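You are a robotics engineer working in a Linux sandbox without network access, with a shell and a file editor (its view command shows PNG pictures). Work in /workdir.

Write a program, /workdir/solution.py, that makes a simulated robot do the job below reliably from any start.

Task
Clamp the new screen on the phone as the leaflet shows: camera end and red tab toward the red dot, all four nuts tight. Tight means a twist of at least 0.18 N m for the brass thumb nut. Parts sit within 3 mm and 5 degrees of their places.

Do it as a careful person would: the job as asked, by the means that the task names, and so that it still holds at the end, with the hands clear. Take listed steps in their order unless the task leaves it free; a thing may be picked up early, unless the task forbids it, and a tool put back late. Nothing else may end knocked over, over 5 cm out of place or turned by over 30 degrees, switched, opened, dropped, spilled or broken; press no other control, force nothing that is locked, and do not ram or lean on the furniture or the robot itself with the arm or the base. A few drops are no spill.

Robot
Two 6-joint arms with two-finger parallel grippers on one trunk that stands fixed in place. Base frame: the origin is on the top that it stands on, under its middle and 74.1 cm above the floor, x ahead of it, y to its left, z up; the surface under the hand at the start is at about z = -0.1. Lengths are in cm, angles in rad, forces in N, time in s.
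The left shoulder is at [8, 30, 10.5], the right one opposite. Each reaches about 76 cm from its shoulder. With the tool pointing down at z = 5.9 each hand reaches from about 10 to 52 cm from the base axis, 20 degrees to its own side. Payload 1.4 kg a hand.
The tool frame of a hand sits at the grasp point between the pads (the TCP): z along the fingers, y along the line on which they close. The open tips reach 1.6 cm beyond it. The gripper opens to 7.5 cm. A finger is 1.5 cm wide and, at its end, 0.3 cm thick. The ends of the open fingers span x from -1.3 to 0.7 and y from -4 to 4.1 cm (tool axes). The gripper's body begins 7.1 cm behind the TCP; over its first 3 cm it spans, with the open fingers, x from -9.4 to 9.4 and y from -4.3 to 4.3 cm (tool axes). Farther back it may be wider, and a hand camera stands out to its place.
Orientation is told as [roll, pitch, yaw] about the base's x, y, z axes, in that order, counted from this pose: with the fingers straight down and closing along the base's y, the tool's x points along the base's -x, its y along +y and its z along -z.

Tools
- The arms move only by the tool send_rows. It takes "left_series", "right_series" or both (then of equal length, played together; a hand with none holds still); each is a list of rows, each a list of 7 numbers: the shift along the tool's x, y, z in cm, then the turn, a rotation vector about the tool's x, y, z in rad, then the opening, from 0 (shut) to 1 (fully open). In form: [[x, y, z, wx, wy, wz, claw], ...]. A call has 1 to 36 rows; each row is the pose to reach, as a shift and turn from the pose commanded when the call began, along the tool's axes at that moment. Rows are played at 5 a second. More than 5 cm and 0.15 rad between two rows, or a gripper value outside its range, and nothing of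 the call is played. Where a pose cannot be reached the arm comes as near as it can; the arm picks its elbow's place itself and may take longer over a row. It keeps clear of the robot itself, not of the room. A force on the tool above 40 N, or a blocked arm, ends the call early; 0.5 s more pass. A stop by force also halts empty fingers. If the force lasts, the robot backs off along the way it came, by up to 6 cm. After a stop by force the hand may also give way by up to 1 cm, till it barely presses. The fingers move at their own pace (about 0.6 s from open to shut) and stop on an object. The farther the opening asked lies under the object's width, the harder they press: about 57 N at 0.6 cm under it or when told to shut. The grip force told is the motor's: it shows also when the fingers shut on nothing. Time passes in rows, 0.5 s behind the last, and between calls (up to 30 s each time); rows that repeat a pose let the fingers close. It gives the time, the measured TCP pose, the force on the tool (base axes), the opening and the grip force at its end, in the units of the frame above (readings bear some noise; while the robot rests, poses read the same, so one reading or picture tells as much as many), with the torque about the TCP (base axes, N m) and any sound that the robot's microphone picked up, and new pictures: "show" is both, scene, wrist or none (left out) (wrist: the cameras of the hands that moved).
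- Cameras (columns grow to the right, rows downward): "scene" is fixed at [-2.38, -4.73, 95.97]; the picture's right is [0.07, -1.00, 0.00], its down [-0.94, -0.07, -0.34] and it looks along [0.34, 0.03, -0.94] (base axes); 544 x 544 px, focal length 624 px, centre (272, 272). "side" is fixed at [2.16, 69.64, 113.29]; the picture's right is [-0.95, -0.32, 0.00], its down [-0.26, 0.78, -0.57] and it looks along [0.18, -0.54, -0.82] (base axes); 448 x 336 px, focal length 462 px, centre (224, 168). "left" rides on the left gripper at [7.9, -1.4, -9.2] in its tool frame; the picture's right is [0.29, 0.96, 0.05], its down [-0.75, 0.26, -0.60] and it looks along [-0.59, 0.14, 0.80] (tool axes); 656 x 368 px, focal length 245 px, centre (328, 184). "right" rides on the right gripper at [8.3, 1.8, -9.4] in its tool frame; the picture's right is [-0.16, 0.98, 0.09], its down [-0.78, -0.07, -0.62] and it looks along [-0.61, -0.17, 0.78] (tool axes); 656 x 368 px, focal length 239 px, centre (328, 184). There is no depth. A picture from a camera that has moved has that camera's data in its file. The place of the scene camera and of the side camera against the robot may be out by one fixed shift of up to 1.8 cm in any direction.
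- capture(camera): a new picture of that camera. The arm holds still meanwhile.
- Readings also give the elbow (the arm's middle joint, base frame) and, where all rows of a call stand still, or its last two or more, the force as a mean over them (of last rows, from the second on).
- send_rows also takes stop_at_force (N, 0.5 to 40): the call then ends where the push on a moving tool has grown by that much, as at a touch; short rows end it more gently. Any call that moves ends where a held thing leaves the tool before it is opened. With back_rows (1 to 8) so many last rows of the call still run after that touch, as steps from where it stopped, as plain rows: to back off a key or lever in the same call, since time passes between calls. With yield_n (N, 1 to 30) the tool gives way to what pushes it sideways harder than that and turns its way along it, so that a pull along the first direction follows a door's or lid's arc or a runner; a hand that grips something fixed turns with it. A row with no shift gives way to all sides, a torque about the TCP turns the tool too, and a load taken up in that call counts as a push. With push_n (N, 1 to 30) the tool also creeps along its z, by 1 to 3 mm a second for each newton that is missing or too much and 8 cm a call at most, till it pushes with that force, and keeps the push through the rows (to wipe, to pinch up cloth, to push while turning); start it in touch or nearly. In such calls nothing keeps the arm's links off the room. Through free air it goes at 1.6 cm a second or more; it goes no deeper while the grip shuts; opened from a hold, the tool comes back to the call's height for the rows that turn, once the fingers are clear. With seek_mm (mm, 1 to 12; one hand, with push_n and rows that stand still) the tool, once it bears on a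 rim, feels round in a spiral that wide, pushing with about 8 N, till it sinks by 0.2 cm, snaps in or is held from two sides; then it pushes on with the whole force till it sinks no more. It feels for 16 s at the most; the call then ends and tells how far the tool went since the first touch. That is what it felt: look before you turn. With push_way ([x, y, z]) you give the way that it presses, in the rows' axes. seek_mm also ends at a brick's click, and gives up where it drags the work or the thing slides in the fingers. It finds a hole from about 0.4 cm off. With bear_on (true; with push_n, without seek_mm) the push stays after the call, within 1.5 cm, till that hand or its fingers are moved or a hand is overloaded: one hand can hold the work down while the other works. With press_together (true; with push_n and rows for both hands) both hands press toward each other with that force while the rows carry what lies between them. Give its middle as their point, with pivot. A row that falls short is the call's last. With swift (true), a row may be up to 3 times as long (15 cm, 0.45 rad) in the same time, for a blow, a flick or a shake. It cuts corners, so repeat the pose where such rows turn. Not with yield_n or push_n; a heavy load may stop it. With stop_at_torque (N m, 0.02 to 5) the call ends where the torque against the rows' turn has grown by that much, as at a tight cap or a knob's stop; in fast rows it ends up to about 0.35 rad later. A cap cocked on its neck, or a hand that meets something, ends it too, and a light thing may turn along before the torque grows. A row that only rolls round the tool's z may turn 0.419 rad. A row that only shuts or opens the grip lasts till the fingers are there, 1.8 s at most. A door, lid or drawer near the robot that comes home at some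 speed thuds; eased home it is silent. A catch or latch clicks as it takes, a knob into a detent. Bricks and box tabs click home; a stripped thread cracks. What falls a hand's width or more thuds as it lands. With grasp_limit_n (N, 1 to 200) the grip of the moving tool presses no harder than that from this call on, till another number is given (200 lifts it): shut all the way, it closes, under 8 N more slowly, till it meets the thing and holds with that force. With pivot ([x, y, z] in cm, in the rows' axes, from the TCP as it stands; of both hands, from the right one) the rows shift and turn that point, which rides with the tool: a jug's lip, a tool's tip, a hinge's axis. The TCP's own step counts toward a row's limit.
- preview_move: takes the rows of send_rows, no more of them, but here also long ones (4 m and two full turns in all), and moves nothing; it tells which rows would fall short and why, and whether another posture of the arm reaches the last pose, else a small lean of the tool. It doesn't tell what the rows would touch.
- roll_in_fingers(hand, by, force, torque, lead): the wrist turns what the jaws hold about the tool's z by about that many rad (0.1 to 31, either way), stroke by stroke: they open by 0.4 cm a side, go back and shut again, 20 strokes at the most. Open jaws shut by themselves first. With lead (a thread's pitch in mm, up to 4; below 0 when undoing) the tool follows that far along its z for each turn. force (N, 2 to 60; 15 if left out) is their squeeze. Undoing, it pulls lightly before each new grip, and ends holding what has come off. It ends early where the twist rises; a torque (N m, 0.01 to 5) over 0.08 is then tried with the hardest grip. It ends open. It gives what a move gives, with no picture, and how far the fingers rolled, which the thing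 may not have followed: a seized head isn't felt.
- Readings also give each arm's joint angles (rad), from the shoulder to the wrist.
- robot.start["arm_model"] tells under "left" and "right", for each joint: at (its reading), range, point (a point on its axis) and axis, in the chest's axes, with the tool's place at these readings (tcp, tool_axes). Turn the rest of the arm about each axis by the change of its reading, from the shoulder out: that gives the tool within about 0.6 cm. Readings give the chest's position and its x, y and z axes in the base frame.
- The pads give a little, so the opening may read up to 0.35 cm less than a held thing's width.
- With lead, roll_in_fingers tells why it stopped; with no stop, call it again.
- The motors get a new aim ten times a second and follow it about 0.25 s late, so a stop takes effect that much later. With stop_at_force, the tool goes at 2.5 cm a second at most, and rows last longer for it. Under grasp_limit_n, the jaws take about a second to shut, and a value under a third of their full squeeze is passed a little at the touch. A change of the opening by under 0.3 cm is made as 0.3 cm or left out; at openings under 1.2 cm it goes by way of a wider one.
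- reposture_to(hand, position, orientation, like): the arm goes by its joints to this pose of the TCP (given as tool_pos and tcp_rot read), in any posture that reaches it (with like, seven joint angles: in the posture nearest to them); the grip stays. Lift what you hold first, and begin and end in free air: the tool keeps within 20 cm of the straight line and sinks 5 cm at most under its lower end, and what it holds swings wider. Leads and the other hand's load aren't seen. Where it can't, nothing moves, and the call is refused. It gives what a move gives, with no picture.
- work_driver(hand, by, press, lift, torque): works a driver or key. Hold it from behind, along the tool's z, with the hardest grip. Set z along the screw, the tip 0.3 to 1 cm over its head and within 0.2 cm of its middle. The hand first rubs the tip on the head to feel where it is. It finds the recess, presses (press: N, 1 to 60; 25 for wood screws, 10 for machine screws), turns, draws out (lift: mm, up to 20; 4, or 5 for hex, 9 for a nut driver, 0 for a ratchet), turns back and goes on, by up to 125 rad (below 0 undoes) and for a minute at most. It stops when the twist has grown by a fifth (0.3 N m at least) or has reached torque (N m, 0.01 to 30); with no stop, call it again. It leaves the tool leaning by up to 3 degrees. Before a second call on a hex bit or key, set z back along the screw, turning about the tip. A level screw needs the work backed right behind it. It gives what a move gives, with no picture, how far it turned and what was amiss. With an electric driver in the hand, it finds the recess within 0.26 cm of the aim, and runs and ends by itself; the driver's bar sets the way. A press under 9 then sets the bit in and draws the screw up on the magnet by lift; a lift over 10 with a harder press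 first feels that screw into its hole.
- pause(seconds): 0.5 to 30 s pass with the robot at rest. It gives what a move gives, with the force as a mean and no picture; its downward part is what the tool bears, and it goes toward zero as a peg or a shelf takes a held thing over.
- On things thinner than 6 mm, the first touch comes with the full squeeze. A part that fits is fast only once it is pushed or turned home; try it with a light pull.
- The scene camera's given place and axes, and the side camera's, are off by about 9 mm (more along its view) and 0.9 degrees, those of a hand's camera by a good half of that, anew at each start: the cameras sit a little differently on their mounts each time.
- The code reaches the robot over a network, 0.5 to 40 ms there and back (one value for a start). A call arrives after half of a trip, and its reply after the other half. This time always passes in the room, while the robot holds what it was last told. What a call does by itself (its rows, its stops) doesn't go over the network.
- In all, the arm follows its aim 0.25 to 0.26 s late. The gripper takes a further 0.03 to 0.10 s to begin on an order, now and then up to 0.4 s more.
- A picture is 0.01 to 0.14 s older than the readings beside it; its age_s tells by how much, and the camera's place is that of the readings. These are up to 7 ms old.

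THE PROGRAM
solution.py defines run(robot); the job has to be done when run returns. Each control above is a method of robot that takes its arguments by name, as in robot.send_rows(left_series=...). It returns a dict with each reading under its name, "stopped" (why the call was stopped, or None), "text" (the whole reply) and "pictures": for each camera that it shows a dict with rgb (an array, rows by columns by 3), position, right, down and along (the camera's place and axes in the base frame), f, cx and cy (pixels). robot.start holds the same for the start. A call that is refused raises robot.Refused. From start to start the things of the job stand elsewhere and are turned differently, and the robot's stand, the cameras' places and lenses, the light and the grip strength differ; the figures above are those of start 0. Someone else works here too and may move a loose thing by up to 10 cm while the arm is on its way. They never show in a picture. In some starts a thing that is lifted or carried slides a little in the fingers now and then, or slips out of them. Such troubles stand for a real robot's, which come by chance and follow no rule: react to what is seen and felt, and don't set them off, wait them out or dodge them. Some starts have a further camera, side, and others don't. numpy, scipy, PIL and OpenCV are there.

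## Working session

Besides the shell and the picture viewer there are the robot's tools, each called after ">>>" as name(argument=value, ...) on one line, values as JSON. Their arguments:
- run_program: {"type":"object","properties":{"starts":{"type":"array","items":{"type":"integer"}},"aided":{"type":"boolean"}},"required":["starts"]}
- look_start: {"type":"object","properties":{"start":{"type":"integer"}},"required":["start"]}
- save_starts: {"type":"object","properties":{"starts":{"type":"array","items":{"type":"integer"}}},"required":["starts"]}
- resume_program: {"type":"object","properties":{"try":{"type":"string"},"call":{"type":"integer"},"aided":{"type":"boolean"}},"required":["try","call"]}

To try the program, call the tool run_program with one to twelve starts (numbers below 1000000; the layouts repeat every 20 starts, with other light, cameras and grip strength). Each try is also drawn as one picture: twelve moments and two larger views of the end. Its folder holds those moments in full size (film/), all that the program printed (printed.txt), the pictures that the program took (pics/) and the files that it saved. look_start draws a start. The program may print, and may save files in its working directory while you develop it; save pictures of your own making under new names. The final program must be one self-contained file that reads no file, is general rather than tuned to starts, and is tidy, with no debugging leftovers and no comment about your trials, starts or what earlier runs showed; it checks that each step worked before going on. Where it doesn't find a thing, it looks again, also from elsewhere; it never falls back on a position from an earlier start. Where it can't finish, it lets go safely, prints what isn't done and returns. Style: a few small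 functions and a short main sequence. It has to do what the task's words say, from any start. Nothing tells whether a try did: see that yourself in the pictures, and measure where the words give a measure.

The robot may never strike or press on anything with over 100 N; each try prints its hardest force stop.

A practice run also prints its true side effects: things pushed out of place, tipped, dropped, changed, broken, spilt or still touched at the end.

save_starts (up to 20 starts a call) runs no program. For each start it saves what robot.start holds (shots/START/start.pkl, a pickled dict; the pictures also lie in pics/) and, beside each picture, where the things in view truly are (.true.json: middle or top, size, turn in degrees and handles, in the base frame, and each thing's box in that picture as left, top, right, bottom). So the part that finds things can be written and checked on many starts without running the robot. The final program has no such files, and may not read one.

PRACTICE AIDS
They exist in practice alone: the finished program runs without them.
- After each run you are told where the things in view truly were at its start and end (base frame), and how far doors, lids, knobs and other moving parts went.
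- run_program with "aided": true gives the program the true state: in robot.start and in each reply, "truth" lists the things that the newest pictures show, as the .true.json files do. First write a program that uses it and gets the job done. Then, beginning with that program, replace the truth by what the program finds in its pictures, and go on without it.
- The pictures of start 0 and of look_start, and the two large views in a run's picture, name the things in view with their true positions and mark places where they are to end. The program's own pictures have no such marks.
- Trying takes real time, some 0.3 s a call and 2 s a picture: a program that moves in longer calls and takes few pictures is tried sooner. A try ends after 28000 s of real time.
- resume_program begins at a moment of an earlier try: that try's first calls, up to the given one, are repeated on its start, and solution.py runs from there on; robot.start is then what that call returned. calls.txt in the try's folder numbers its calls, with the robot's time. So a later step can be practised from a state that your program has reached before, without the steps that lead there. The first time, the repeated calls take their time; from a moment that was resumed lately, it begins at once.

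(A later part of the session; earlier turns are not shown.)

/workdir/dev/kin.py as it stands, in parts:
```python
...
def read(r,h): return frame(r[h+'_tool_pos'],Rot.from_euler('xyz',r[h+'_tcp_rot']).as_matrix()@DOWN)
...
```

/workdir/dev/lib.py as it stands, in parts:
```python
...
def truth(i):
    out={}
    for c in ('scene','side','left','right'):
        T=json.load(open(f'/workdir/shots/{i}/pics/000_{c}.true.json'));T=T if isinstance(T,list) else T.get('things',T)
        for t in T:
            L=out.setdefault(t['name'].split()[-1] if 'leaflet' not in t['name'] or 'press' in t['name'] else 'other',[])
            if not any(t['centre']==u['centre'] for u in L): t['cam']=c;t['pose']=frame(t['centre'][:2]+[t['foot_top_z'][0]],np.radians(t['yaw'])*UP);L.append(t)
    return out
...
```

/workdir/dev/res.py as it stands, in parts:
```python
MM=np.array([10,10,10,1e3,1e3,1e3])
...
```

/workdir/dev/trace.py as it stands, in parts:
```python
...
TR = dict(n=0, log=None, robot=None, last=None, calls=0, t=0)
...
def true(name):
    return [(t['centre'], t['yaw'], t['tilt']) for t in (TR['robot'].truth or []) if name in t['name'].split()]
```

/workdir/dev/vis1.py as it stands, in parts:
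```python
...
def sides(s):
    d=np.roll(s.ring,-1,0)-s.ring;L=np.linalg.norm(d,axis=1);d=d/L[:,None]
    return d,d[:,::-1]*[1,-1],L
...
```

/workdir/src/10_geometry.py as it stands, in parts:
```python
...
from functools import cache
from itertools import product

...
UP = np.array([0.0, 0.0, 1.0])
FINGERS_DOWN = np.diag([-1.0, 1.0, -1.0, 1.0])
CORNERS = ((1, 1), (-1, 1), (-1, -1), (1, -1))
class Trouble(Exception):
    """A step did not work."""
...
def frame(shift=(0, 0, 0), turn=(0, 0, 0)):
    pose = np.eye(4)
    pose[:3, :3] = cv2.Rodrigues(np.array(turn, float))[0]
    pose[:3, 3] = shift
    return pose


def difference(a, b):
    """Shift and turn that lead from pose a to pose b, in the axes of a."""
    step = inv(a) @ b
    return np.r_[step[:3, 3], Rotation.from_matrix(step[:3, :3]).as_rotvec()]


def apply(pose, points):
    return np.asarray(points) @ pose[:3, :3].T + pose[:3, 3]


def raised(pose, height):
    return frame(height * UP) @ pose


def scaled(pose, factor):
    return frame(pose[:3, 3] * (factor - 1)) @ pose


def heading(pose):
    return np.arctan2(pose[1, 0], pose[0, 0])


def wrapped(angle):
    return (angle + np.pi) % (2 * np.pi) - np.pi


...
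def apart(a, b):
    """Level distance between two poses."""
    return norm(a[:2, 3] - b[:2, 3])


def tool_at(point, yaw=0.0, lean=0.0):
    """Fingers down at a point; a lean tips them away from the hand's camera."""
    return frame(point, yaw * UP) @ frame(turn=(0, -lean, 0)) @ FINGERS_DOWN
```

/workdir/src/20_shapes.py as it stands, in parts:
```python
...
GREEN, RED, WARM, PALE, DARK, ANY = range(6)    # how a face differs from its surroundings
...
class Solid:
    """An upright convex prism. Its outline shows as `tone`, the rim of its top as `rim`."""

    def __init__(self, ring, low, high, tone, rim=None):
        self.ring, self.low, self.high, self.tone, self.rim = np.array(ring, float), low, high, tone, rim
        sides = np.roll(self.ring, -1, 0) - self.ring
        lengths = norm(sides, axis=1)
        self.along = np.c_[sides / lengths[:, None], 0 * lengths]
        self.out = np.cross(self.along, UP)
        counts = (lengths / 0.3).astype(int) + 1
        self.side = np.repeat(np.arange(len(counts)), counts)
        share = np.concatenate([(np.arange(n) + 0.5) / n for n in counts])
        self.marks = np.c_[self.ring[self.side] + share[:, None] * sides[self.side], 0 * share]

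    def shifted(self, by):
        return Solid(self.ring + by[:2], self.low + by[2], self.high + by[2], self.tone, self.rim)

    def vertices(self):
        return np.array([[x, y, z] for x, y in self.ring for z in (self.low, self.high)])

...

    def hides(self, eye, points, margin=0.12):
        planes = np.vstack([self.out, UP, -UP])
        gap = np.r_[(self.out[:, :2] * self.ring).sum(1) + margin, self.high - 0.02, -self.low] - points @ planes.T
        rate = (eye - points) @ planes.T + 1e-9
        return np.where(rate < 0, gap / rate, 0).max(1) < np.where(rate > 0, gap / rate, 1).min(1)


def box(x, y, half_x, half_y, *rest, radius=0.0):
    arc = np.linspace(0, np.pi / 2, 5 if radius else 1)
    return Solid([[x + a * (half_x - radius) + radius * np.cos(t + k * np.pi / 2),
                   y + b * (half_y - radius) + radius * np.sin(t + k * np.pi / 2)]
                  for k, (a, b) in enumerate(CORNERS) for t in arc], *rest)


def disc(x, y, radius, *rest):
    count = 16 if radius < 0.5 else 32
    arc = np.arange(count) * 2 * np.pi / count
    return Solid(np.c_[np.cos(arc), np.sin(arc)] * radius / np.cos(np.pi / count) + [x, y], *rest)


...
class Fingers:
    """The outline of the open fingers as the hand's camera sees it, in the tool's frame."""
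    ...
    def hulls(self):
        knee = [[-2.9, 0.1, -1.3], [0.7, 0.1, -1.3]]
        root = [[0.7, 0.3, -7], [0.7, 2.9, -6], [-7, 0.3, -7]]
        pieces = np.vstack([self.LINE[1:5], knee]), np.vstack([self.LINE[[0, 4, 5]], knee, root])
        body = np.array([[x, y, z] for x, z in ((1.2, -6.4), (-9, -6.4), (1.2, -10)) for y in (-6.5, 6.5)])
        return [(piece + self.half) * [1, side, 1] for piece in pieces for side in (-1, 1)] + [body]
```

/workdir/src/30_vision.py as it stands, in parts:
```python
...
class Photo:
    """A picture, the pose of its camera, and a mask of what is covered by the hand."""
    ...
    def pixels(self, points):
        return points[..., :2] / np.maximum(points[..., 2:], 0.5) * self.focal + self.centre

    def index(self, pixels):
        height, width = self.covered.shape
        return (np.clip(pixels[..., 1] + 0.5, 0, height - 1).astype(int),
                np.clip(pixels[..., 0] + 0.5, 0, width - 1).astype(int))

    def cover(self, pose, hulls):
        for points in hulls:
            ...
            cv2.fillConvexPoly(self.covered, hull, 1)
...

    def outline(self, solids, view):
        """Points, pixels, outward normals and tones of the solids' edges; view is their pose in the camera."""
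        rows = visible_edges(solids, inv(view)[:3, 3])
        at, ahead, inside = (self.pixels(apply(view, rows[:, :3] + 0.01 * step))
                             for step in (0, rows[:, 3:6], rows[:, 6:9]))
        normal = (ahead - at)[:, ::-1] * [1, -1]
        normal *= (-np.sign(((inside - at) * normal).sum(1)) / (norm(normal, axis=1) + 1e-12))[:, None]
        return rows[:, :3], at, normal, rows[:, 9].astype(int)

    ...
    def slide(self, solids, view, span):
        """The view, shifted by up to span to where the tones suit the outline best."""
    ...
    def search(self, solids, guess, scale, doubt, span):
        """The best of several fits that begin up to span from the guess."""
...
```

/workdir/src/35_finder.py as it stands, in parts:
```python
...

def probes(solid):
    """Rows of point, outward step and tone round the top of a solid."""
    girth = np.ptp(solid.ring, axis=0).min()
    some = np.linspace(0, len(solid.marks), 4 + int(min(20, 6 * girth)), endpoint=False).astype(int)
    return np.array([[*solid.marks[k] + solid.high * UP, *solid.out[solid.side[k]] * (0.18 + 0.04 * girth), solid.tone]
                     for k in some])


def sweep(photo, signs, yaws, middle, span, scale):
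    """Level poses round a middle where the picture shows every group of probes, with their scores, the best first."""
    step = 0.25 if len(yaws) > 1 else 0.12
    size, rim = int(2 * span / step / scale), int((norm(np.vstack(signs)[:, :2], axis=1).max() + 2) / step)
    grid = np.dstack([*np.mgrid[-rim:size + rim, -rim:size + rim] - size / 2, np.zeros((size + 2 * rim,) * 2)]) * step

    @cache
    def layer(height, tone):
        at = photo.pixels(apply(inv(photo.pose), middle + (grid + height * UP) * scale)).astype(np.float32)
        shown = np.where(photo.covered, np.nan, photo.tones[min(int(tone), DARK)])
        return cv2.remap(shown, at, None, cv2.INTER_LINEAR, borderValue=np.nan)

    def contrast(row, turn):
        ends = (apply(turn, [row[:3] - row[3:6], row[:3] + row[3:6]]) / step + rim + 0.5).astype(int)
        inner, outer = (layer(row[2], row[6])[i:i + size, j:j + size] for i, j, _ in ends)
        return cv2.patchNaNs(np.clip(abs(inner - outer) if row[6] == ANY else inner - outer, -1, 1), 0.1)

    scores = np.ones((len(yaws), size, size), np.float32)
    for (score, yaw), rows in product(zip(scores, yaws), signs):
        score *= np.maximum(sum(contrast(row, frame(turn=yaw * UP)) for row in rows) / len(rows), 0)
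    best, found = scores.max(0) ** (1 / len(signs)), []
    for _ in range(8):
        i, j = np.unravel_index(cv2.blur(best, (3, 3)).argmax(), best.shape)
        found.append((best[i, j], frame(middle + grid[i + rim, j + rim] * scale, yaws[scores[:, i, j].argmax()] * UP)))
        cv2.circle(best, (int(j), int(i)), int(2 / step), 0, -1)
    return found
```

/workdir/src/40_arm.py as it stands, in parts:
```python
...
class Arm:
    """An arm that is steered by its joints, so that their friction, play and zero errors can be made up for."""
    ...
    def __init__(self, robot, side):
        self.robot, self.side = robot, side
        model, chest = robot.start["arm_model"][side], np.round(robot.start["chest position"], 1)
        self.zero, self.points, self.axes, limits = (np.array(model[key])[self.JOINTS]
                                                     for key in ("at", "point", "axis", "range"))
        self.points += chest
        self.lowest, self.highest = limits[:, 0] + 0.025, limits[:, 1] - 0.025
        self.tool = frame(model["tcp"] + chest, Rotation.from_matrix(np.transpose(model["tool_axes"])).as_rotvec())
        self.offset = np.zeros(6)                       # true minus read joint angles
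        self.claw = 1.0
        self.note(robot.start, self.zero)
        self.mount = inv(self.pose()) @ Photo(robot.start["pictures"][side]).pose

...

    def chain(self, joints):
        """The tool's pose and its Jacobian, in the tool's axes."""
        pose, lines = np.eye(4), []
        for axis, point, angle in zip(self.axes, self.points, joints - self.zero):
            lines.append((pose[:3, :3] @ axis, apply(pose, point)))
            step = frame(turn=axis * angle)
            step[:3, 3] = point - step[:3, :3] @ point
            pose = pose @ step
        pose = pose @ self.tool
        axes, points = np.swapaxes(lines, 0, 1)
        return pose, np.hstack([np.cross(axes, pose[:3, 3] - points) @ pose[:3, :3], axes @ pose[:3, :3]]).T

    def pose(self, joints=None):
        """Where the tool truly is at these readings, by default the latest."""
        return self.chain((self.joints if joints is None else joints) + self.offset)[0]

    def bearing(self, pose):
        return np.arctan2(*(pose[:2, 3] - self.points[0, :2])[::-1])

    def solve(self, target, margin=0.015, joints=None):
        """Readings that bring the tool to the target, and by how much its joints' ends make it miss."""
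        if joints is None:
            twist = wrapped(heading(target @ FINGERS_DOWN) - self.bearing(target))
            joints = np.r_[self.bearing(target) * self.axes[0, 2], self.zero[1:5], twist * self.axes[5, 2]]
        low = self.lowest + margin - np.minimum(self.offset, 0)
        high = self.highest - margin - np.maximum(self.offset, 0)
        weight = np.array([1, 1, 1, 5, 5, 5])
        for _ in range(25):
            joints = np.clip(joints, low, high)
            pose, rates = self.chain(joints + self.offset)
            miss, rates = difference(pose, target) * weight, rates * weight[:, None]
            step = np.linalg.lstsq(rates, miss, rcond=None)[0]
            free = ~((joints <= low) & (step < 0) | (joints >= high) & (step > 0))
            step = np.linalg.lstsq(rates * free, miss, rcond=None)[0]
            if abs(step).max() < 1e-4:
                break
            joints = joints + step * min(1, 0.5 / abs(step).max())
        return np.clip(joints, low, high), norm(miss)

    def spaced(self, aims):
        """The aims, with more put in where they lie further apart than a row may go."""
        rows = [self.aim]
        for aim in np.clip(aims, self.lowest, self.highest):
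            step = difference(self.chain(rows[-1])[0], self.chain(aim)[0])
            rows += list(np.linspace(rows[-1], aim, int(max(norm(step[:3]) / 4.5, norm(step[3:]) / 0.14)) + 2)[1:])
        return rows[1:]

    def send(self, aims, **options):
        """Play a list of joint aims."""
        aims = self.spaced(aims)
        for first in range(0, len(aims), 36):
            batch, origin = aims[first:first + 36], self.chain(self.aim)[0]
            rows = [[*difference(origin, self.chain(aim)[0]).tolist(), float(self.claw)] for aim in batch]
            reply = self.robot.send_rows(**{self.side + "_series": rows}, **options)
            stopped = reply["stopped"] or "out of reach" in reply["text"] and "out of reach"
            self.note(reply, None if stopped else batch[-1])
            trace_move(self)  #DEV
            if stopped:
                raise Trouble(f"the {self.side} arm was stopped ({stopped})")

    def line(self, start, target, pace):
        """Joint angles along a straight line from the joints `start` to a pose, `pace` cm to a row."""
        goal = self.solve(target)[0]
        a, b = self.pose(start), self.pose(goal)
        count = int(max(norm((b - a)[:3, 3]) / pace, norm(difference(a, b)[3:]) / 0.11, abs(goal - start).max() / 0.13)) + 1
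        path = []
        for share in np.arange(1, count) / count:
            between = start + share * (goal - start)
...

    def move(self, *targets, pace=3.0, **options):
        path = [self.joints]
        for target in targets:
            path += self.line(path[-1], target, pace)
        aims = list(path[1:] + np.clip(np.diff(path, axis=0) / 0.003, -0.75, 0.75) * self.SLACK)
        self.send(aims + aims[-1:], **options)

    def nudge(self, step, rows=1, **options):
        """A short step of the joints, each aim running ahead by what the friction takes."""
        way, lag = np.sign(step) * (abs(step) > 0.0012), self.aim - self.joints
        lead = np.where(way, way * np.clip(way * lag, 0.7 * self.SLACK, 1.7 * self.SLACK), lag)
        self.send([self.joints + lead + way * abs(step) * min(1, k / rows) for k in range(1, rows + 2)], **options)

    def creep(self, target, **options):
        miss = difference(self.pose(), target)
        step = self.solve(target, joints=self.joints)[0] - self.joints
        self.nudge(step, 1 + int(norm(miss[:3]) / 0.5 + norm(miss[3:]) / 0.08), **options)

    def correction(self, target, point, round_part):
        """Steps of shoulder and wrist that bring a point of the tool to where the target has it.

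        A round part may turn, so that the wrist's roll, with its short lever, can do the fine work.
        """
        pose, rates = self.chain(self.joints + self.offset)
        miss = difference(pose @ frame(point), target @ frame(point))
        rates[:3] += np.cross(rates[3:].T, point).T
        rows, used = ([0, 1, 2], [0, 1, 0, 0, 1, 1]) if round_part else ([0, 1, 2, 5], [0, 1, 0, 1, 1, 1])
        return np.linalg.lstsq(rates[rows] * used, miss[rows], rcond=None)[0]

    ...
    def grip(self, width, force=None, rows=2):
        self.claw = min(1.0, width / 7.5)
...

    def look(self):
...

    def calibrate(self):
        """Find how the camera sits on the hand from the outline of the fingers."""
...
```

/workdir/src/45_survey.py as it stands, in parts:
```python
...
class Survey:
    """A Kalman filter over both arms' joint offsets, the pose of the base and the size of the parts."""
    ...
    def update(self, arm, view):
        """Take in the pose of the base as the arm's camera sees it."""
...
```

```bash
cd /workdir && mkdir -p old && cp -r src old/src_exp && python3 - <<'EOF'
import re
def sub(path, a, b, n=1):
    s=open(path).read(); assert a in s,(path,a); open(path,'w').write(s.replace(a,b,n))
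sub('src/10_geometry.py','from itertools import product','from itertools import groupby, product')
sub('src/10_geometry.py','''@ FINGERS_DOWN

''','''@ FINGERS_DOWN


def turns(pose, count):
    return [pose @ frame(turn=2 * np.pi * k / count * UP) for k in range(count)]


def cheapest(offers, enough=-np.inf):
    """Of tuples that begin with a cost: the first that is cheap enough, or else the cheapest."""
    best = (np.inf, None)
    for offer in offers:
        best = offer if offer[0] < best[0] else best
        if best[0] <= enough:
            break
    return best

''')
sub('src/20_shapes.py','''def __init__(self, ring, low, high, tone, rim=None):''','''def __init__(self, ring, low, high, tone=None, rim=None):''')
sub('src/20_shapes.py','''        counts = (lengths''','''        self.planes = np.vstack([self.out, UP, -UP])
        self.offsets = np.r_[(self.out[:, :2] * self.ring).sum(1), high, -low]
        counts = (lengths''')
sub('src/20_shapes.py','''    def hides(self, eye, points, margin=0.12):
        planes = np.vstack([self.out, UP, -UP])
        gap = np.r_[(self.out[:, :2] * self.ring).sum(1) + margin, self.high - 0.02, -self.low] - points @ planes.T
        rate = (eye - points) @ planes.T + 1e-9
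''','''    def distance(self, points):
        return (points @ self.planes.T - self.offsets)[:, :-1].max(1)

    def hides(self, eye, points):
        gap = self.offsets + np.r_[[0.12] * len(self.out), -0.02, 0] - points @ self.planes.T
        rate = (eye - points) @ self.planes.T + 1e-9
''')
sub('src/20_shapes.py',''' for side in (-1, 1)] + [body]
''',''' for side in (-1, 1)] + [body]

    def balls(self):
        """Rows of centre and radius for balls that fill the fingers and the gripper's body."""
        knots = [[-0.7, 1.5, -8, 1.4], [0.2, 0.4, -1.2, 0.4], [0.5, 0.15, 1.45, 0.15], [-0.5, 0.15, 1.3, 0.15], [-8, 1.5, -8, 1.4]]
        finger = np.vstack(np.linspace(knots[:-1], knots[1:], 7)) + [*self.half, 0]
        body = [[x, y, -8.5, 1.4] for x in (-8, -4.4, -0.7) for y in (-2.9, 0, 2.9)]
        return np.vstack([finger, finger * [1, -1, 1, 1], body])
''')
sub('src/40_arm.py','''        self.claw = 1.0
''','''        self.claw, self.load, self.parked = 1.0, None, False
''')
sub('src/40_arm.py','''    def chain(self, joints):
        """The tool's pose and its Jacobian, in the tool's axes."""
''','''    def links(self, joints):
        """The tool's pose, and an axis and a point for each joint."""
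''')
sub('src/40_arm.py','''        pose = pose @ self.tool
        axes, points = np.swapaxes(lines, 0, 1)
''','''        return pose @ self.tool, *np.swapaxes(lines, 0, 1)

    def chain(self, joints):
        """The tool's pose and its Jacobian, in the tool's axes."""
        pose, axes, points = self.links(joints)
''')
sub('src/40_arm.py','''        return self.chain((self.joints if joints is None else joints) + self.offset)[0]

    def bearing(self, pose):
        return np.arctan2(*(pose[:2, 3] - self.points[0, :2])[::-1])
''','''        return self.links((self.joints if joints is None else joints) + self.offset)[0]

    def tip_height(self):
        return apply(self.pose(), Fingers.LINE)[:, 2].min()

    def balls(self, joints, width):
        """Rows of centre and radius for balls that fill the arm; the first five are its upper arm."""
        pose, _, points = self.links(joints + self.offset)
        knots = np.c_[points[1:], [4.5, 4, 4, 5, 3.5]]
        hand = np.vstack([Fingers(width).balls(), np.linspace([-1, 0, -13, 1], [*self.mount[:3, 3], 1.6], 5)])
        return np.vstack([*np.linspace(knots[:-1], knots[1:], 6, axis=1), np.c_[apply(pose, hand[:, :3]), hand[:, 3]]])

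    def bearing(self, pose):
        return np.arctan2(*(pose[:2, 3] - self.points[0, :2])[::-1])

    def reach(self, pose):
        return norm(pose[:2, 3] - self.points[0, :2])

    def twist(self, tool):
        return wrapped(heading(tool @ FINGERS_DOWN) - self.bearing(tool))

    def swung(self, bearing, reach, height, twist=0.0):
        """A pose with the fingers down, told from the arm's own axis."""
        x, y, _ = self.points[0]
        return tool_at([x + reach * np.cos(bearing), y + reach * np.sin(bearing), height], bearing + twist)
''')
sub('src/40_arm.py','''            twist = wrapped(heading(target @ FINGERS_DOWN) - self.bearing(target))
            joints = np.r_[self.bearing(target) * self.axes[0, 2], self.zero[1:5], twist * self.axes[5, 2]]
''','''            joints = np.r_[self.bearing(target) * self.axes[0, 2], self.zero[1:5], self.twist(target) * self.axes[5, 2]]
''')
sub('src/40_arm.py','''            if stopped:
                raise Trouble(f"the {self.side} arm was stopped ({stopped})")
''','''            if stopped:
                trace("STOP", reply["text"][:400])  #DEV
                self.rest()
                raise Trouble(f"the {self.side} arm was stopped ({stopped})")

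    def rest(self):
        """Command the pose that the arm stands in, so that later rows count from a known pose."""
        position, orientation, like = (self.reply[self.side + key] for key in ("_tool_pos", "_tcp_rot", "_joint angles"))
        self.note(self.robot.reposture_to(hand=self.side, position=position, orientation=orientation, like=like), self.aim)
''')
sub('src/40_arm.py','''    def move(self, *targets, pace=3.0, **options):
        path = [self.joints]
        for target in targets:
            path += self.line(path[-1], target, pace)
''','''    def path(self, targets, pace=3.0):
        path = [self.joints]
        for target in targets:
            path += self.line(path[-1], target, pace)
        return path

    def move(self, *targets, pace=3.0):
        path, self.parked = self.path(targets, pace), False
''')
s=open('src/40_arm.py').read()
s=s.replace("self.send(aims + aims[-1:], **options)","self.send(aims + aims[-1:])").replace("rows=1, **options):","rows=1):").replace("for k in range(1, rows + 2)], **options)","for k in range(1, rows + 2)])").replace("def creep(self, target, **options)","def creep(self, target)").replace("/ 0.08), **options)","/ 0.08))")
s=s.replace('''        rows, used = ([0, 1, 2], [0, 1, 0, 0, 1, 1]) if round_part else ([0, 1, 2, 5], [0, 1, 0, 1, 1, 1])
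        return np.linalg.lstsq(rates[rows] * used, miss[rows], rcond=None)[0]''','''        rows, ease = ([0, 1, 2], [0, 1, 0, 0.06, 0.3, 1]) if round_part else ([0, 1, 2, 5], [0, 1, 0, 1, 1, 1])
        return np.linalg.lstsq(rates[rows] * ease, miss[rows], rcond=None)[0] * ease''')
s=s.replace("self.chain(rows[-1])[0], self.chain(aim)[0]","self.links(rows[-1])[0], self.links(aim)[0]").replace("self.chain(self.aim)[0]","self.links(self.aim)[0]").replace("difference(origin, self.chain(aim)[0])","difference(origin, self.links(aim)[0])")
open('src/40_arm.py','w').write(s)
sub('src/30_vision.py','''    def outline(self''','''    def cover_balls(self, balls):
        centres = apply(inv(self.pose), balls[:, :3])
        for (x, y), radius in zip(self.pixels(centres), balls[:, 3] * self.focal / centres[:, 2]):
            cv2.circle(self.covered, (int(x), int(y)), int(abs(radius)), 1, -1)

    def outline(self''')
s=open('src/35_finder.py').read()
a=s.index('def probes');b=s.index('def sweep')
open('src/35_finder.py','w').write(s[:a]+s[b:])
sub('src/20_shapes.py','''    def distance(self, points):''','''    def probes(self):
        """Rows of point, outward step and tone round the top."""
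        girth = np.ptp(self.ring, axis=0).min()
        some = np.linspace(0, len(self.marks), 4 + int(min(20, 6 * girth)), endpoint=False).astype(int)
        return np.c_[self.marks[some] + self.high * UP, self.out[self.side[some]] * (0.18 + 0.04 * girth), 0 * some + self.tone]

    def distance(self, points):''')
EOF
cat > src/25_parts.py <<'EOF'
# ---------------------------------------------------------------- the things, at scale 1
# A thing's origin is the middle of its underside; that of the base lies on top of its slab.
# The red dot, the phone's camera and the red tab all lie toward -x.

class Kind:
    """What a thing looks like and how it is handled.

    bulk, solids: the room that it takes, and the shapes whose edges show.
    ways: in how many turns it fits its seat, or 0 if it is round.
    sure, level: the score that a sighting needs, and how high above the bench it is looked for.
    grip: the width that the fingers close on, the height of their tips, and their force.
    entry, release: how high above its seat it meets the guides or studs, and where it is let go.
    """

    def __init__(self, name, bulk, solids, ways, sure, level=0, seats=((0, 0, 0),), grip=(0, 0, 0), entry=0, release=0):
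        self.name, self.bulk, self.solids, self.ways, self.sure, self.level = name, bulk, solids, ways, sure, level
        self.seats, (self.width, self.tips, self.force), self.entry, self.release = seats, grip, entry, release
        self.height = max(solid.high for solid in bulk)
        self.signs = [solid.probes() for solid in solids[:3] if solid.tone is not None]
        self.yaws = np.arange(0, 2 * np.pi / ways, np.pi / 36) if ways else [0]


SLAB = 1.45
STUDS = [(a * 5.029, b * 4.623) for a, b in ((1, 1), (-1, -1), (-1, 1), (1, -1))]

BASE = Kind("base", [box(0, 0, 9.5, 6, -SLAB, 0), box(0, 0, 6.9, 5, 0, 4.3)],
            [box(0, 0, 9.5, 5.983, 0, 0, PALE), box(0, 0, 5.822, 2.2, 0, 0.6, GREEN), disc(-8.345, 0, 0.678, 0.04, 0.04, RED)]
            + [box(a * 6.591, b * 2.616, 0.293, 0.994, 0, 2.116, GREEN) for a, b in CORNERS]
            + [box(a * 6.146, b * 3.317, 0.152, 0.293, 0, 2.116, GREEN) for a, b in CORNERS]
            + [disc(x, y, 0.288, 0, 4.29, ANY) for x, y in STUDS],
            ways=1, sure=0.6, level=SLAB)
PHONE = Kind("phone", [box(0, 0, 6.2, 2.95, 0, 0.7, radius=0.8)],
             [box(0.803, 0.824, 3.645, 1.525, 0.7, 0.7, DARK), box(-4.442, 1.232, 1, 1, 0.7, 0.7, DARK, radius=0.3),
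              box(-4.442, -1.236, 1, 1, 0.7, 0.7, WARM), box(0, 0, 6.03, 2.786, 0.7, 0.7, DARK, radius=0.58),
              box(0, 0, 5.745, 2.54, 0.7, 0.7, PALE, radius=0.41)],
             ways=1, sure=0.66, level=0.75, seats=[(0, 0, 0.6)], grip=(5.9, 0.1, 20), entry=1.52, release=-0.1)
SCREEN = Kind("screen", [box(0, 0, 6.2, 2.94, 0, 0.25, radius=0.76)],
              [box(0, 0, 6.2, 2.94, 0, 0.25, DARK, radius=0.76),
               Solid([[-5.987, -2.751], [-4.165, -2.751], [-5.987, -1.285]], 0.25, 0.25, RED)],
              ways=1, sure=0.66, level=0.75, seats=[(0, 0, 1.3)], grip=(5.9, -0.15, 10), entry=0.82, release=-0.1)
PAD = Kind("pad", [box(0, 0, 6.15, 2.89, 0, 1.4, radius=0.6)], [box(0, 0, 6.15, 2.89, 0.12, 0.98, WARM, PALE, radius=0.6)],
           ways=2, sure=0.72, level=0.5, seats=[(0, 0, 1.55)], grip=(5.7, 0.25, 5), entry=0.57, release=0.25)
SLEEVE = Kind("sleeve", [disc(0, 0, 0.75, 0, 2.6)], [disc(0, 0, 0.75, 0.14, 2.6, PALE, PALE), disc(0, 0, 0.33, 2.6, 2.6, DARK)],
              ways=0, sure=0.82, seats=[(x, y, 0) for x, y in STUDS], grip=(1.4, 1.2, 25), entry=4.29, release=1.7)
PLATE = Kind("plate", [box(0, 0, 7.5, 5.8, 0, 0.96), box(0, 0, 2.58, 0.69, 0.96, 3.1)],
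             [box(0, 0, 7.5, 5.8, 0, 0.96, ANY, ANY), box(0, 0, 2.58, 0.69, 0.96, 3.1), box(0, 0, 2.58, 0.69, 3.1, 3.1, PALE)]
             + [disc(x, y, 0.38, 0.96, 0.96, ANY) for x, y in STUDS],
             ways=2, sure=0.8, seats=[(0, 0, 2.6)], grip=(1.4, 1.3, 50), entry=1.69)
NUT = Kind("nut", [disc(0, 0, 1.2, 0, 1.3)], [disc(0, 0, 1.18, 0.62, 1.3, WARM, PALE), disc(0, 0, 0.295, 1.3, 1.3, DARK)],
           ways=0, sure=0.78, seats=[(x, y, 3.56) for x, y in STUDS], grip=(2.35, 0.1, 25), entry=0.73, release=0.5)
PARTS = (PHONE, SCREEN, PAD, SLEEVE, PLATE, NUT)

# The leaflet is a card that leans back, away from the robot; it shows by its foot and its sides.
LEAFLET = Kind("leaflet", [box(0, 7.5 * t, 22, 9.7 - 7.5 * t, 26 * t, 26 * t + 5.2) for t in np.arange(0, 1, 0.2)], [], ways=1, sure=0.6)
LEAFLET.signs = [np.array([[x, -9.3, 0, 0, -0.5, 0, PALE] for x in range(-18, 19, 2)]
                          + [[a * 20.2, 15 * t - 9.3, 26 * t, a * 1.2, 0, 0, PALE] for a in (-1, 1) for t in np.arange(0.05, 0.5, 0.08)])]
LEAFLET.yaws = np.arange(-2.6, -0.5, 0.03)


EOF
cat > src/50_room.py <<'EOF'
# ---------------------------------------------------------------- what stands where

class Room:
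    """The arms, the things as they were last seen, and the parts that are in their seats."""
    POLE = [disc(0, 0, 5.5, 0, 6), disc(0, 0, 4.5, 6, 11), disc(0, 0, 2.7, 11, 90)]
    SHOULDERS = [solid for y in (-30, 30) for solid in (box(6, y, 3.5, 10, 0, 2), disc(6, y, 6.5, 2, 12))]
    NEIGHBOURS = [box(70, y, 28, 30, 0, 30) for y in (-79, 79)]

    def __init__(self, robot):
        self.robot, self.arms = robot, [Arm(robot, "left"), Arm(robot, "right")]
        self.arms[0].berth, self.arms[1].berth = self.arms[0].swung(0.9, 24, 12), self.arms[1].swung(-0.2, 25, 12)
        self.survey = Survey(self.arms, frame(UP), 1.0)
        self.sightings = {kind: [] for kind in (LEAFLET, BASE, *PARTS)}      # pairs of score and pose
        self.placed = []                # pairs of kind and seat
        self.awkward = []               # poses of the tool that have led to trouble
        self.scene_error = np.eye(4)

    def open_seats(self, kind):
        return [seat for seat in kind.seats if (kind, seat) not in self.placed]

    def seat_pose(self, seat):
        return self.survey.base @ frame(np.multiply(seat, self.survey.scale))

    def assembly(self, shown=()):
        """The solids of the base and its parts; of those that are not shown, only what they hide counts."""
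        return BASE.solids + [solid.shifted(seat) for kind, seat in self.placed
                              for solid in (kind.solids if kind in shown else kind.bulk)]

    def things(self):
        """Kind, pose and scale of all that has been seen."""
        return [(kind, pose, 1 if kind is LEAFLET else self.survey.scale)
                for kind, sightings in self.sightings.items() for _, pose in sightings]

    def gaps(self, points, besides=()):
        """How far each point is from the nearest thing, besides those that stand at the given poses."""
        gaps = [solid.distance(points) for solid in self.POLE + self.SHOULDERS + self.NEIGHBOURS]
        for kind, pose, scale in self.things():
            local = apply(inv(pose), np.vstack([points] + [[*other[:2, 3], -9] for other in besides])) / scale
            gap = np.min([solid.distance(local) for solid in kind.bulk], axis=0) * scale
            if kind is LEAFLET or (gap[len(points):] > 0).all():
                gaps.append(gap[:len(points)])
        return np.min(gaps, axis=0)

    def clearance(self, arm, path, width, besides):
        balls = np.vstack([arm.balls(joints, width)[5:] for joints in path])
        other_hand = apply(self.arms[arm is self.arms[0]].berth, [-2, 0, -10])
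        gaps = np.minimum(self.gaps(balls[:, :3], besides), norm(balls[:, :3] - other_hand, axis=1) - 9)
        return (gaps - balls[:, 3]).min()

    def strain(self, arm, tool, width):
        """How ill a pose of the tool suits an arm: 0 if it is reached with room to spare."""
        if abs(arm.twist(tool)) > 2.3 or arm.reach(tool @ frame([-4.4, 0, -16.5])) > 61:
            return 99
        joints, miss = arm.solve(tool, 0.05)
        if miss > 1:
            return 99
        cramped = max(0, 1.5 - self.clearance(arm, [joints], width, [tool]))
        tried = sum(norm(difference(tool, other) * [1, 1, 1, 10, 10, 10]) < 3 for other in self.awkward)
        return 30 * miss + 3 * arm.solve(raised(tool, 4), joints=joints)[1] + 5 * cramped ** 2 + 2 * tried

    def scene(self):
        photo = Photo(self.robot.capture(camera="scene")["pictures"]["scene"])
        photo.pose = self.scene_error @ photo.pose
        for arm in self.arms:
            photo.cover_balls(arm.balls(arm.joints, arm.width))
        trace_photo(None, photo)  #DEV
        return photo

    def note(self, photo, kinds, middle=(35, 0), span=48):
        """Take in where the picture shows things of these kinds; what it does not show is remembered."""
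        scale = self.survey.scale
        for kind in kinds:
            for other, pose, size in self.things():
                if other is LEAFLET and kind is not LEAFLET:
                    photo.cover(pose, [solid.vertices() for solid in other.bulk])
                elif other is BASE and not kind.ways:
                    photo.cover(pose, [disc(x, y, 1.2, 0, 5.5).vertices() * size for x, y in STUDS])
            found = sweep(photo, kind.signs, kind.yaws, np.r_[middle, self.survey.bench + kind.level], span,
                          1 if kind is LEAFLET else scale)
            trace("  sweep", kind.name, [(round(float(s), 2), p[:2, 3].round(1).tolist()) for s, p in found if s > kind.sure - 0.1])  #DEV
            new = [(score, pose) for score, pose in found if score > kind.sure]
            old = [(min(score, kind.sure + 0.05), pose) for score, pose in self.sightings[kind]
                   if all(apart(pose, other) > 2.5 for _, other in new)]
            self.sightings[kind] = sorted(new + old, key=lambda sighting: -sighting[0])[:len(self.open_seats(kind))]


EOF
cat > src/55_travel.py <<'EOF'
# ---------------------------------------------------------------- getting about

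def travel(room, arm, goal):
    """Go up, across and down to the goal, round anything tall, with the other arm out of the way."""
    if goal is not arm.berth:
        park(room, room.arms[arm is room.arms[0]])
    height, width, ends = room.survey.bench + 11, 7.5 * arm.claw or arm.width, (arm.pose(), goal)
    first, last = (raised(pose, max(0, height - pose[2, 3])) for pose in ends)
    wanted = min(3, room.clearance(arm, [arm.solve(pose)[0] for pose in (first, last)], width, ends)) - 0.3
    detours = [[]] + [[arm.swung(bearing, reach, height, twist)] for twist in (0, 1.3, -1.3) for reach in (28, 21, 36)
                      for bearing in np.linspace(arm.bearing(first), arm.bearing(last), 3)]

    def lack(detour):
        return min(wanted, 1.5) - room.clearance(arm, arm.path([*detour, last], 5, arm.solve(first)[0]), width, ends)

    missing, detour = cheapest(((lack(detour), detour) for detour in detours), 0)
    if detour or missing > 0: trace("  detour", missing, wanted, [p[:3, 3] for p in detour])  #DEV
    arm.move(first, *detour, last, goal)


def park(room, *arms):
    for arm in arms:
        if not arm.parked:
            travel(room, arm, arm.berth)
            arm.parked = True


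def views(room):
    """Pictures of the bench from ever more places, each with the middle and span of what it shows."""
    yield room.scene(),
    park(room, *room.arms)
    yield room.scene(),
    for (bearing, reach, twist), arm in product(((0.5, 24, 0), (0, 22, 1.3), (0, 22, -1.3), (0, 36, 0), (1, 24, 0),
                                                (0.6, 34, 0), (1, 22, 1.3), (-0.4, 24, 0)), room.arms[::-1]):
        inward = -np.sign(arm.points[0, 1])
        tool = arm.swung(inward * bearing, reach, room.survey.bench + 12, inward * twist)
        if room.strain(arm, tool, arm.width) < 8:
            travel(room, arm, tool)
            yield arm.look(), tool[:2, 3], 24
            yield room.scene(),


def find(room, kind):
    """Where a thing of this kind is; it is looked for from other places until it shows."""
    for photo, *area in views(room):
        room.note(photo, PARTS[PARTS.index(kind):] if kind in PARTS and not area else [kind], *area)
        if room.sightings[kind]:
            return room.sightings[kind][0][1]
    raise Trouble(f"no {kind.name} is to be seen")


def see_base(room, arm, photo):
    """The pose of the base in a picture of the hand's camera, which also improves the survey."""
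    survey, solids = room.survey, room.assembly([PLATE])
    fit = photo.fit(solids, survey.base, survey.scale, [0.5] * 3 + [0.02, 0.02, 0.03], reaches=(10, 8, 5, 3, 2, 2))
    if fit.share < 0.6:
        start = photo.slide(solids, scaled(inv(photo.pose) @ survey.base, 1 / survey.scale), 4)
        wide = photo.fit(solids, survey.base, survey.scale, [2] * 3 + [0.1] * 3, start, (20, 14, 10, 8, 5, 3, 2, 2))
        fit = max(fit, wide, key=lambda fit: fit.count)
    trace("  base", fit.share, fit.count)  #DEV
    if fit.share < 0.45:
        raise Trouble("the base is not where it was")
    if not room.open_seats(PLATE):      # the plate has play on the studs, so it must not have the last word
        first = fit  #DEV
        fit = photo.fit(room.assembly(), fit.pose, survey.scale, [0.1, 0.1, 0.02, 0.002, 0.002, 0.01], reaches=(3, 2, 2))
        trace("  base2", fit.share, fit.count, difference(first.pose, fit.pose) * MM)  #DEV
    view = inv(photo.pose) @ fit.pose
    survey.update(arm, view)
    room.sightings[BASE] = [(1, survey.base)]
    return arm.pose() @ arm.mount @ view


def get_bearings(room):
    """Find leaflet and base, and learn from several views of the base where the hands and cameras truly are."""
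    park(room, *room.arms)
    find(room, LEAFLET)
    guess, photo = find(room, BASE), room.scene()
    ray = (photo.fit(BASE.solids, guess, 1, [2, 2, 10, 0.001, 0.001, 0.1]).pose - photo.pose)[:3, 3]
    scale = (guess - photo.pose)[2, 3] / ray[2]
    survey = room.survey = Survey(room.arms, guess, scale)
    TR["survey"] = survey; trace("scale", scale, guess[:3, 3])  #DEV
    for arm in room.arms[::-1]:
        arm.calibrate()
        for twist in (0, 1.2, -1.2):
            tools = [tool_at(survey.base[:3, 3] + (8 if twist else 10) * UP, arm.bearing(survey.base) + twist * share)
                     @ frame([back, aside, 0]) for share in (1, 0.5) for back in (3.5, 0) for aside in (0, 3, -3)]
            travel(room, arm, cheapest(((-room.clearance(arm, [arm.solve(tool)[0]], 7.5, [survey.base]), tool)
                                        for tool in tools), -3)[1])
            see_base(room, arm, arm.look())
            fit = photo.fit(BASE.solids, guess, survey.scale, [2, 2, 4, 0.001, 0.001, 0.1])
            error = frame((survey.base - fit.pose)[:3, 3])
            room.sightings[LEAFLET] = [(1, error @ inv(room.scene_error) @ room.sightings[LEAFLET][0][1])]
            room.scene_error = error
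    trace("survey", survey.state[:12] * 1e3, survey.state[12:16], survey.scale, error[:3, 3], true("base"))  #DEV
    return True


EOF
python3 - <<'EOF'
s=open('/workdir/src/40_arm.py').read()
s=s.replace('''    def path(self, targets, pace=3.0):
        path = [self.joints]
''','''    def path(self, targets, pace, start):
        path = [start]
''').replace("self.path(targets, pace), False","self.path(targets, pace, self.joints), False")
open('/workdir/src/40_arm.py','w').write(s)
EOF
cat > src/60_plan.py <<'EOF'
# ---------------------------------------------------------------- choosing an arm and a grip

Hold = namedtuple("Hold", "arm lean grip")              # grip: the pose of the tool on the part
Move = namedtuple("Move", "hold start end seat")        # without a seat, the part is laid down to be taken anew


def holds(room, kind):
    flips = (0, np.pi) if kind.ways == 1 else (0,)
    leans = (0, 0.2, -0.2, 0.4, -0.4) + (() if kind.ways else (0.55, -0.55, 0.68, -0.65))
    height = kind.tips * room.survey.scale + 0.6
    return [Hold(arm, lean, tool_at((height + 0.45 * abs(lean)) * UP, flip, lean) @ frame(-UP))
            for lean, arm, flip in product(leans, room.arms, flips)]


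def opening(room, kind):
    return min(7.5, kind.width * room.survey.scale + 1.7)


def stroke(room, arm, seat):
    """The yaws, from high to low, through which a hand can turn round a stud."""
    pose = raised(room.seat_pose(seat), 2.2)
    yaws = arm.bearing(pose) + np.arange(2.2, -2.3, -0.2)
    runs = groupby(yaws, lambda yaw: room.strain(arm, tool_at(pose[:3, 3], yaw), opening(room, NUT)) < 1.5)
    return max((list(run) for free, run in runs if free), key=len, default=[])


def best_turn(room, kind, hold, pose, twist=0.0):
    """What it costs to hold a part at a pose, and which of its like turns costs least."""
    def cost(tool):
        return (room.strain(hold.arm, tool, opening(room, kind)) + 6 * abs(hold.lean)
                + 0.5 * (abs(hold.arm.twist(tool)) - twist) ** 2 + 0.03 * abs(hold.arm.reach(tool) - 28))

    return cheapest((cost(turned @ hold.grip), turned) for turned in turns(pose, kind.ways or 16))


def best_seat(room, kind, hold):
    """What it costs to put a part in with this hold, its pose there, and the seat."""
    offers = []
    for seat in room.open_seats(kind):
        pose = room.seat_pose(seat)
        if hold.lean and not kind.ways:
            offers.append((99, pose, seat))
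        elif kind is NUT:
            yaws = stroke(room, hold.arm, seat)[1:] or [0]
            offers.append((2000 / len(yaws) ** 2.5, frame(pose[:3, 3], yaws[0] * UP), seat))
        else:
            offers.append((*best_turn(room, kind, hold, pose, 0 if kind.ways else 1.4), seat))
    return cheapest(offers)


def bare_spots(room, kind, start):
    """Poses on the bench where the scene camera sees room for a part and the fingers."""
    park(room, *room.arms)
    photo = room.scene()
    room.note(photo, PARTS[PARTS.index(kind) + 1:])
    shade = np.log(photo.rgb + 20)
    busy = (cv2.morphologyEx(shade, cv2.MORPH_GRADIENT, np.ones((3, 3))).max(2) > 0.2) | (photo.covered > 0)
    half = kind.bulk[0].ring.max(0) * room.survey.scale + 1.5
    patch = np.array([[x, y, 0] for x in np.linspace(-half[0], half[0], 25) for y in np.linspace(-half[1], half[1], 15)])
    for x, y in product(range(10, 48, 3), range(-39, 42, 3)):
        if room.gaps(np.array([[x, y, -9]]))[0] > half[1]:
            for spot in turns(frame([x, y, room.survey.bench], heading(start) * UP), 12 if kind.ways else 1):
                points = apply(spot, patch)
                if busy[photo.index(photo.pixels(apply(inv(photo.pose), points)))].mean() < 0.02 and room.gaps(points).min() > 0:
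                    yield spot


def plan(room, kind, start):
    """The best move toward a seat: straight there, or to a spot where an arm gets a better grip."""
    options = [(hold, best_turn(room, kind, hold, start), best_seat(room, kind, hold)) for hold in holds(room, kind)]
    direct = cheapest((take[0] + put[0], Move(hold, take[1], *put[1:])) for hold, take, put in options)
    takers, putters = (sorted(options, key=lambda option: option[k][0])[:4 if kind.ways else 2] for k in (1, 2))
    bound = takers[0][1][0] + putters[0][2][0] + 7

    def relay(spot):
        firsts = [(hold, take, best_turn(room, kind, hold, spot)) for hold, take, _ in takers]
        cost, move = cheapest((take[0] + lay[0], Move(hold, take[1], lay[1], None)) for hold, take, lay in firsts)
        if cost < 99:
            cost += min(best_turn(room, kind, hold, spot)[0] + put[0] for hold, _, put in putters)
        return cost + 4, move

    trace("  direct", direct[0], bound)  #DEV
    if direct[0] > bound:
        spots = sorted(bare_spots(room, kind, start), key=lambda spot: apart(spot, start) + apart(spot, room.survey.base))
        direct = cheapest([direct, cheapest(map(relay, spots), bound)])
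    cost, move = direct
    trace("PLAN", kind.name, cost, move.hold.arm.side, move.hold.lean, *[(p[:2, 3].round(1).tolist(), round(float(move.hold.arm.reach(p))), round(float(move.hold.arm.twist(p @ move.hold.grip)), 1)) for p in (move.start, move.end)], move.seat)  #DEV
    if cost > 60:
        raise Trouble(f"neither arm can get at the {kind.name}")
    return move


EOF
cat > dev/p1.py <<'EOF'
exec(open('/workdir/dev/lib.py').read())
import time
def trace(*a):
    if a[0]=='PLAN': OUT.append(f"{a[1][:2]}{a[2]:.0f}{a[3][0].upper()}{a[4] or ''} r{a[5][1]}/{a[5][2]}>{'' if a[7] else a[6][0]}r{a[6][1]}/{a[6][2]}")
def trace_photo(*a): pass
def park(room,*arms):
    for a in arms: a.joints=a.solve(a.berth)[0]
class Rob:
    def capture(s,camera): return s.start
for i in map(int,sys.argv[1:]):
    rob=Rob();rob.start=start(i);T=truth(i);room=Room(rob);sc=T['base'][0]['size'][0]/19;OUT=[];t0=time.time()
    ph=room.scene();room.note(ph,[LEAFLET,BASE]);B=raised(T['base'][0]['pose'],SLAB*sc)
    room.scene_error=frame((B-room.sightings[BASE][0][1])[:3,3]);room.survey=Survey(room.arms,B,sc);room.sightings[BASE]=[(1,B)]
    room.sightings[LEAFLET]=[(1,T['leaflet'][0]['pose'] if 'leaflet' in T else room.scene_error@room.sightings[LEAFLET][0][1])]
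    T2=truth(i+20)
    for k in PARTS: room.sightings[k]=[(1,t['pose']) for t in max(T.get(k.name,[]),T2.get(k.name,[]),key=len)]
    room.note=lambda *a:None
    for kind in PARTS:
        n=0
        while room.sightings[kind] and n<3*len(kind.seats):
            n+=1
            try: m=plan(room,kind,room.sightings[kind][0][1])
            except Trouble as e: OUT.append('FAIL');room.sightings[kind].pop(0);continue
            room.sightings[kind].pop(0)
            if m.seat: room.placed.append((kind,m.seat))
            else: room.sightings[kind].insert(0,(1,m.end))
    print(i,f'{time.time()-t0:.0f}s',[[len(stroke(room,a,s)) for a in room.arms] for s in NUT.seats],' | '.join(o for o in OUT if '[' in o or o=='FAIL' or int(re.search(r'\d+',o)[0])>5),flush=True)
EOF
export OMP_NUM_THREADS=1; (timeout 550 python3 dev/p1.py 0 1 2 3 4 5 6 7 8 9 > v/o1.txt 2>&1 & timeout 550 python3 dev/p1.py 10 11 12 13 14 15 16 17 18 19 > v/o2.txt 2>&1; wait; cat v/o1.txt v/o2.txt)
```

```text
0 22s [[21, 21], [21, 5], [21, 7], [21, 21]] pa10L0.4 r37/-0.8>r31/-1.4 | nu20R0.68 r58/0.9>[13.0, -3.0]r28/0.2 | nu8R r44/0.0>[40.0, -6.0]r42/-0.1
1 15s [[21, 0], [21, 0], [21, 0], [21, 21]] ph18L r21/0.3>[16.0, -12.0]r43/1.6 | sc8L r18/-0.6>[16.0, -12.0]r43/1.6 | nu10R r10/-1.0>r42/1.8 | nu8R r23/-0.1>[28.0, -15.0]r27/0.2
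2 10s [[21, 0], [21, 21], [23, 1], [21, 6]] nu8R r45/1.1>[28.0, 3.0]r40/-1.7 | nu10R r48/-1.6>[37.0, -6.0]r39/0.0
3 8s [[21, 1], [21, 21], [21, 10], [21, 21]] ph6L-0.2 r28/0.2>r32/-2.2
4 8s [[21, 21], [21, 3], [21, 21], [23, 2]] 
5 7s [[21, 5], [21, 21], [21, 21], [21, 21]] sc7L-0.2 r14/0.2>r32/-1.9
6 25s [[21, 21], [21, 8], [21, 4], [21, 21]] sc8L r27/-0.2>[13.0, 15.0]r17/1.5 | sl14R0.68 r50/1.1>[34.0, -30.0]r28/-0.0 | nu6R r23/0.0>[22.0, -12.0]r24/-0.9
7 7s [[4, 21], [2, 21], [0, 21], [21, 21]] 
8 18s [[21, 21], [1, 21], [6, 21], [21, 21]] nu14R-0.55 r10/-0.2>[28.0, -33.0]r22/0.3
9 14s [[21, 2], [23, 0], [21, 0], [21, 21]] ph8L r17/0.2>[25.0, -3.0]r38/1.4 | sc9L r18/-0.7>[25.0, -3.0]r38/-2.0
10 7s [[2, 21], [21, 21], [21, 21], [21, 21]] sc7L r25/0.2>[16.0, 12.0]r21/2.0 | sl8R r10/-0.8>r25/1.5
11 7s [[8, 21], [5, 23], [21, 21], [0, 21]] ph7R r48/1.9>r26/-1.1 | sc8L r29/0.3>[28.0, 3.0]r35/0.8
12 11s [[0, 21], [21, 21], [21, 21], [1, 23]] ph7L r24/0.2>[25.0, 9.0]r28/0.1 | sc7L r23/-0.2>[22.0, 6.0]r29/0.9 | nu14R-0.2 r10/-1.1>[25.0, -24.0]r20/-0.3
13 8s [[21, 21], [21, 21], [21, 21], [21, 21]] 
14 7s [[21, 21], [21, 21], [21, 21], [21, 21]] 
15 7s [[21, 21], [21, 21], [21, 21], [21, 21]] sl6R r10/-0.9>r31/-1.7 | nu11R r38/-1.2>r35/1.8
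16 10s [[21, 21], [21, 5], [21, 0], [21, 21]] ph7L r23/0.4>[16.0, -6.0]r37/0.9 | sc8L r20/0.4>[16.0, -6.0]r37/0.8 | nu6R r16/-0.7>[22.0, -9.0]r26/-0.6
17 7s [[21, 21], [21, 21], [7, 7], [21, 21]] nu23R r36/0.1>r32/0.4
18 12s [[21, 2], [21, 0], [21, 0], [21, 21]] ph8L r24/0.1>[13.0, 9.0]r22/1.8 | sc8L r22/-0.4>[13.0, 9.0]r22/1.7 | sl6R r34/-0.1>[34.0, -3.0]r39/-0.9 | nu8R r44/0.0>[40.0, -3.0]r43/-0.3 | nu8L r53/2.0>r33/1.8
19 14s [[21, 21], [23, 3], [21, 0], [21, 21]] ph8L r16/0.3>[28.0, -15.0]r50/1.7 | sc10L r17/-0.5>[28.0, -15.0]r50/1.9
```

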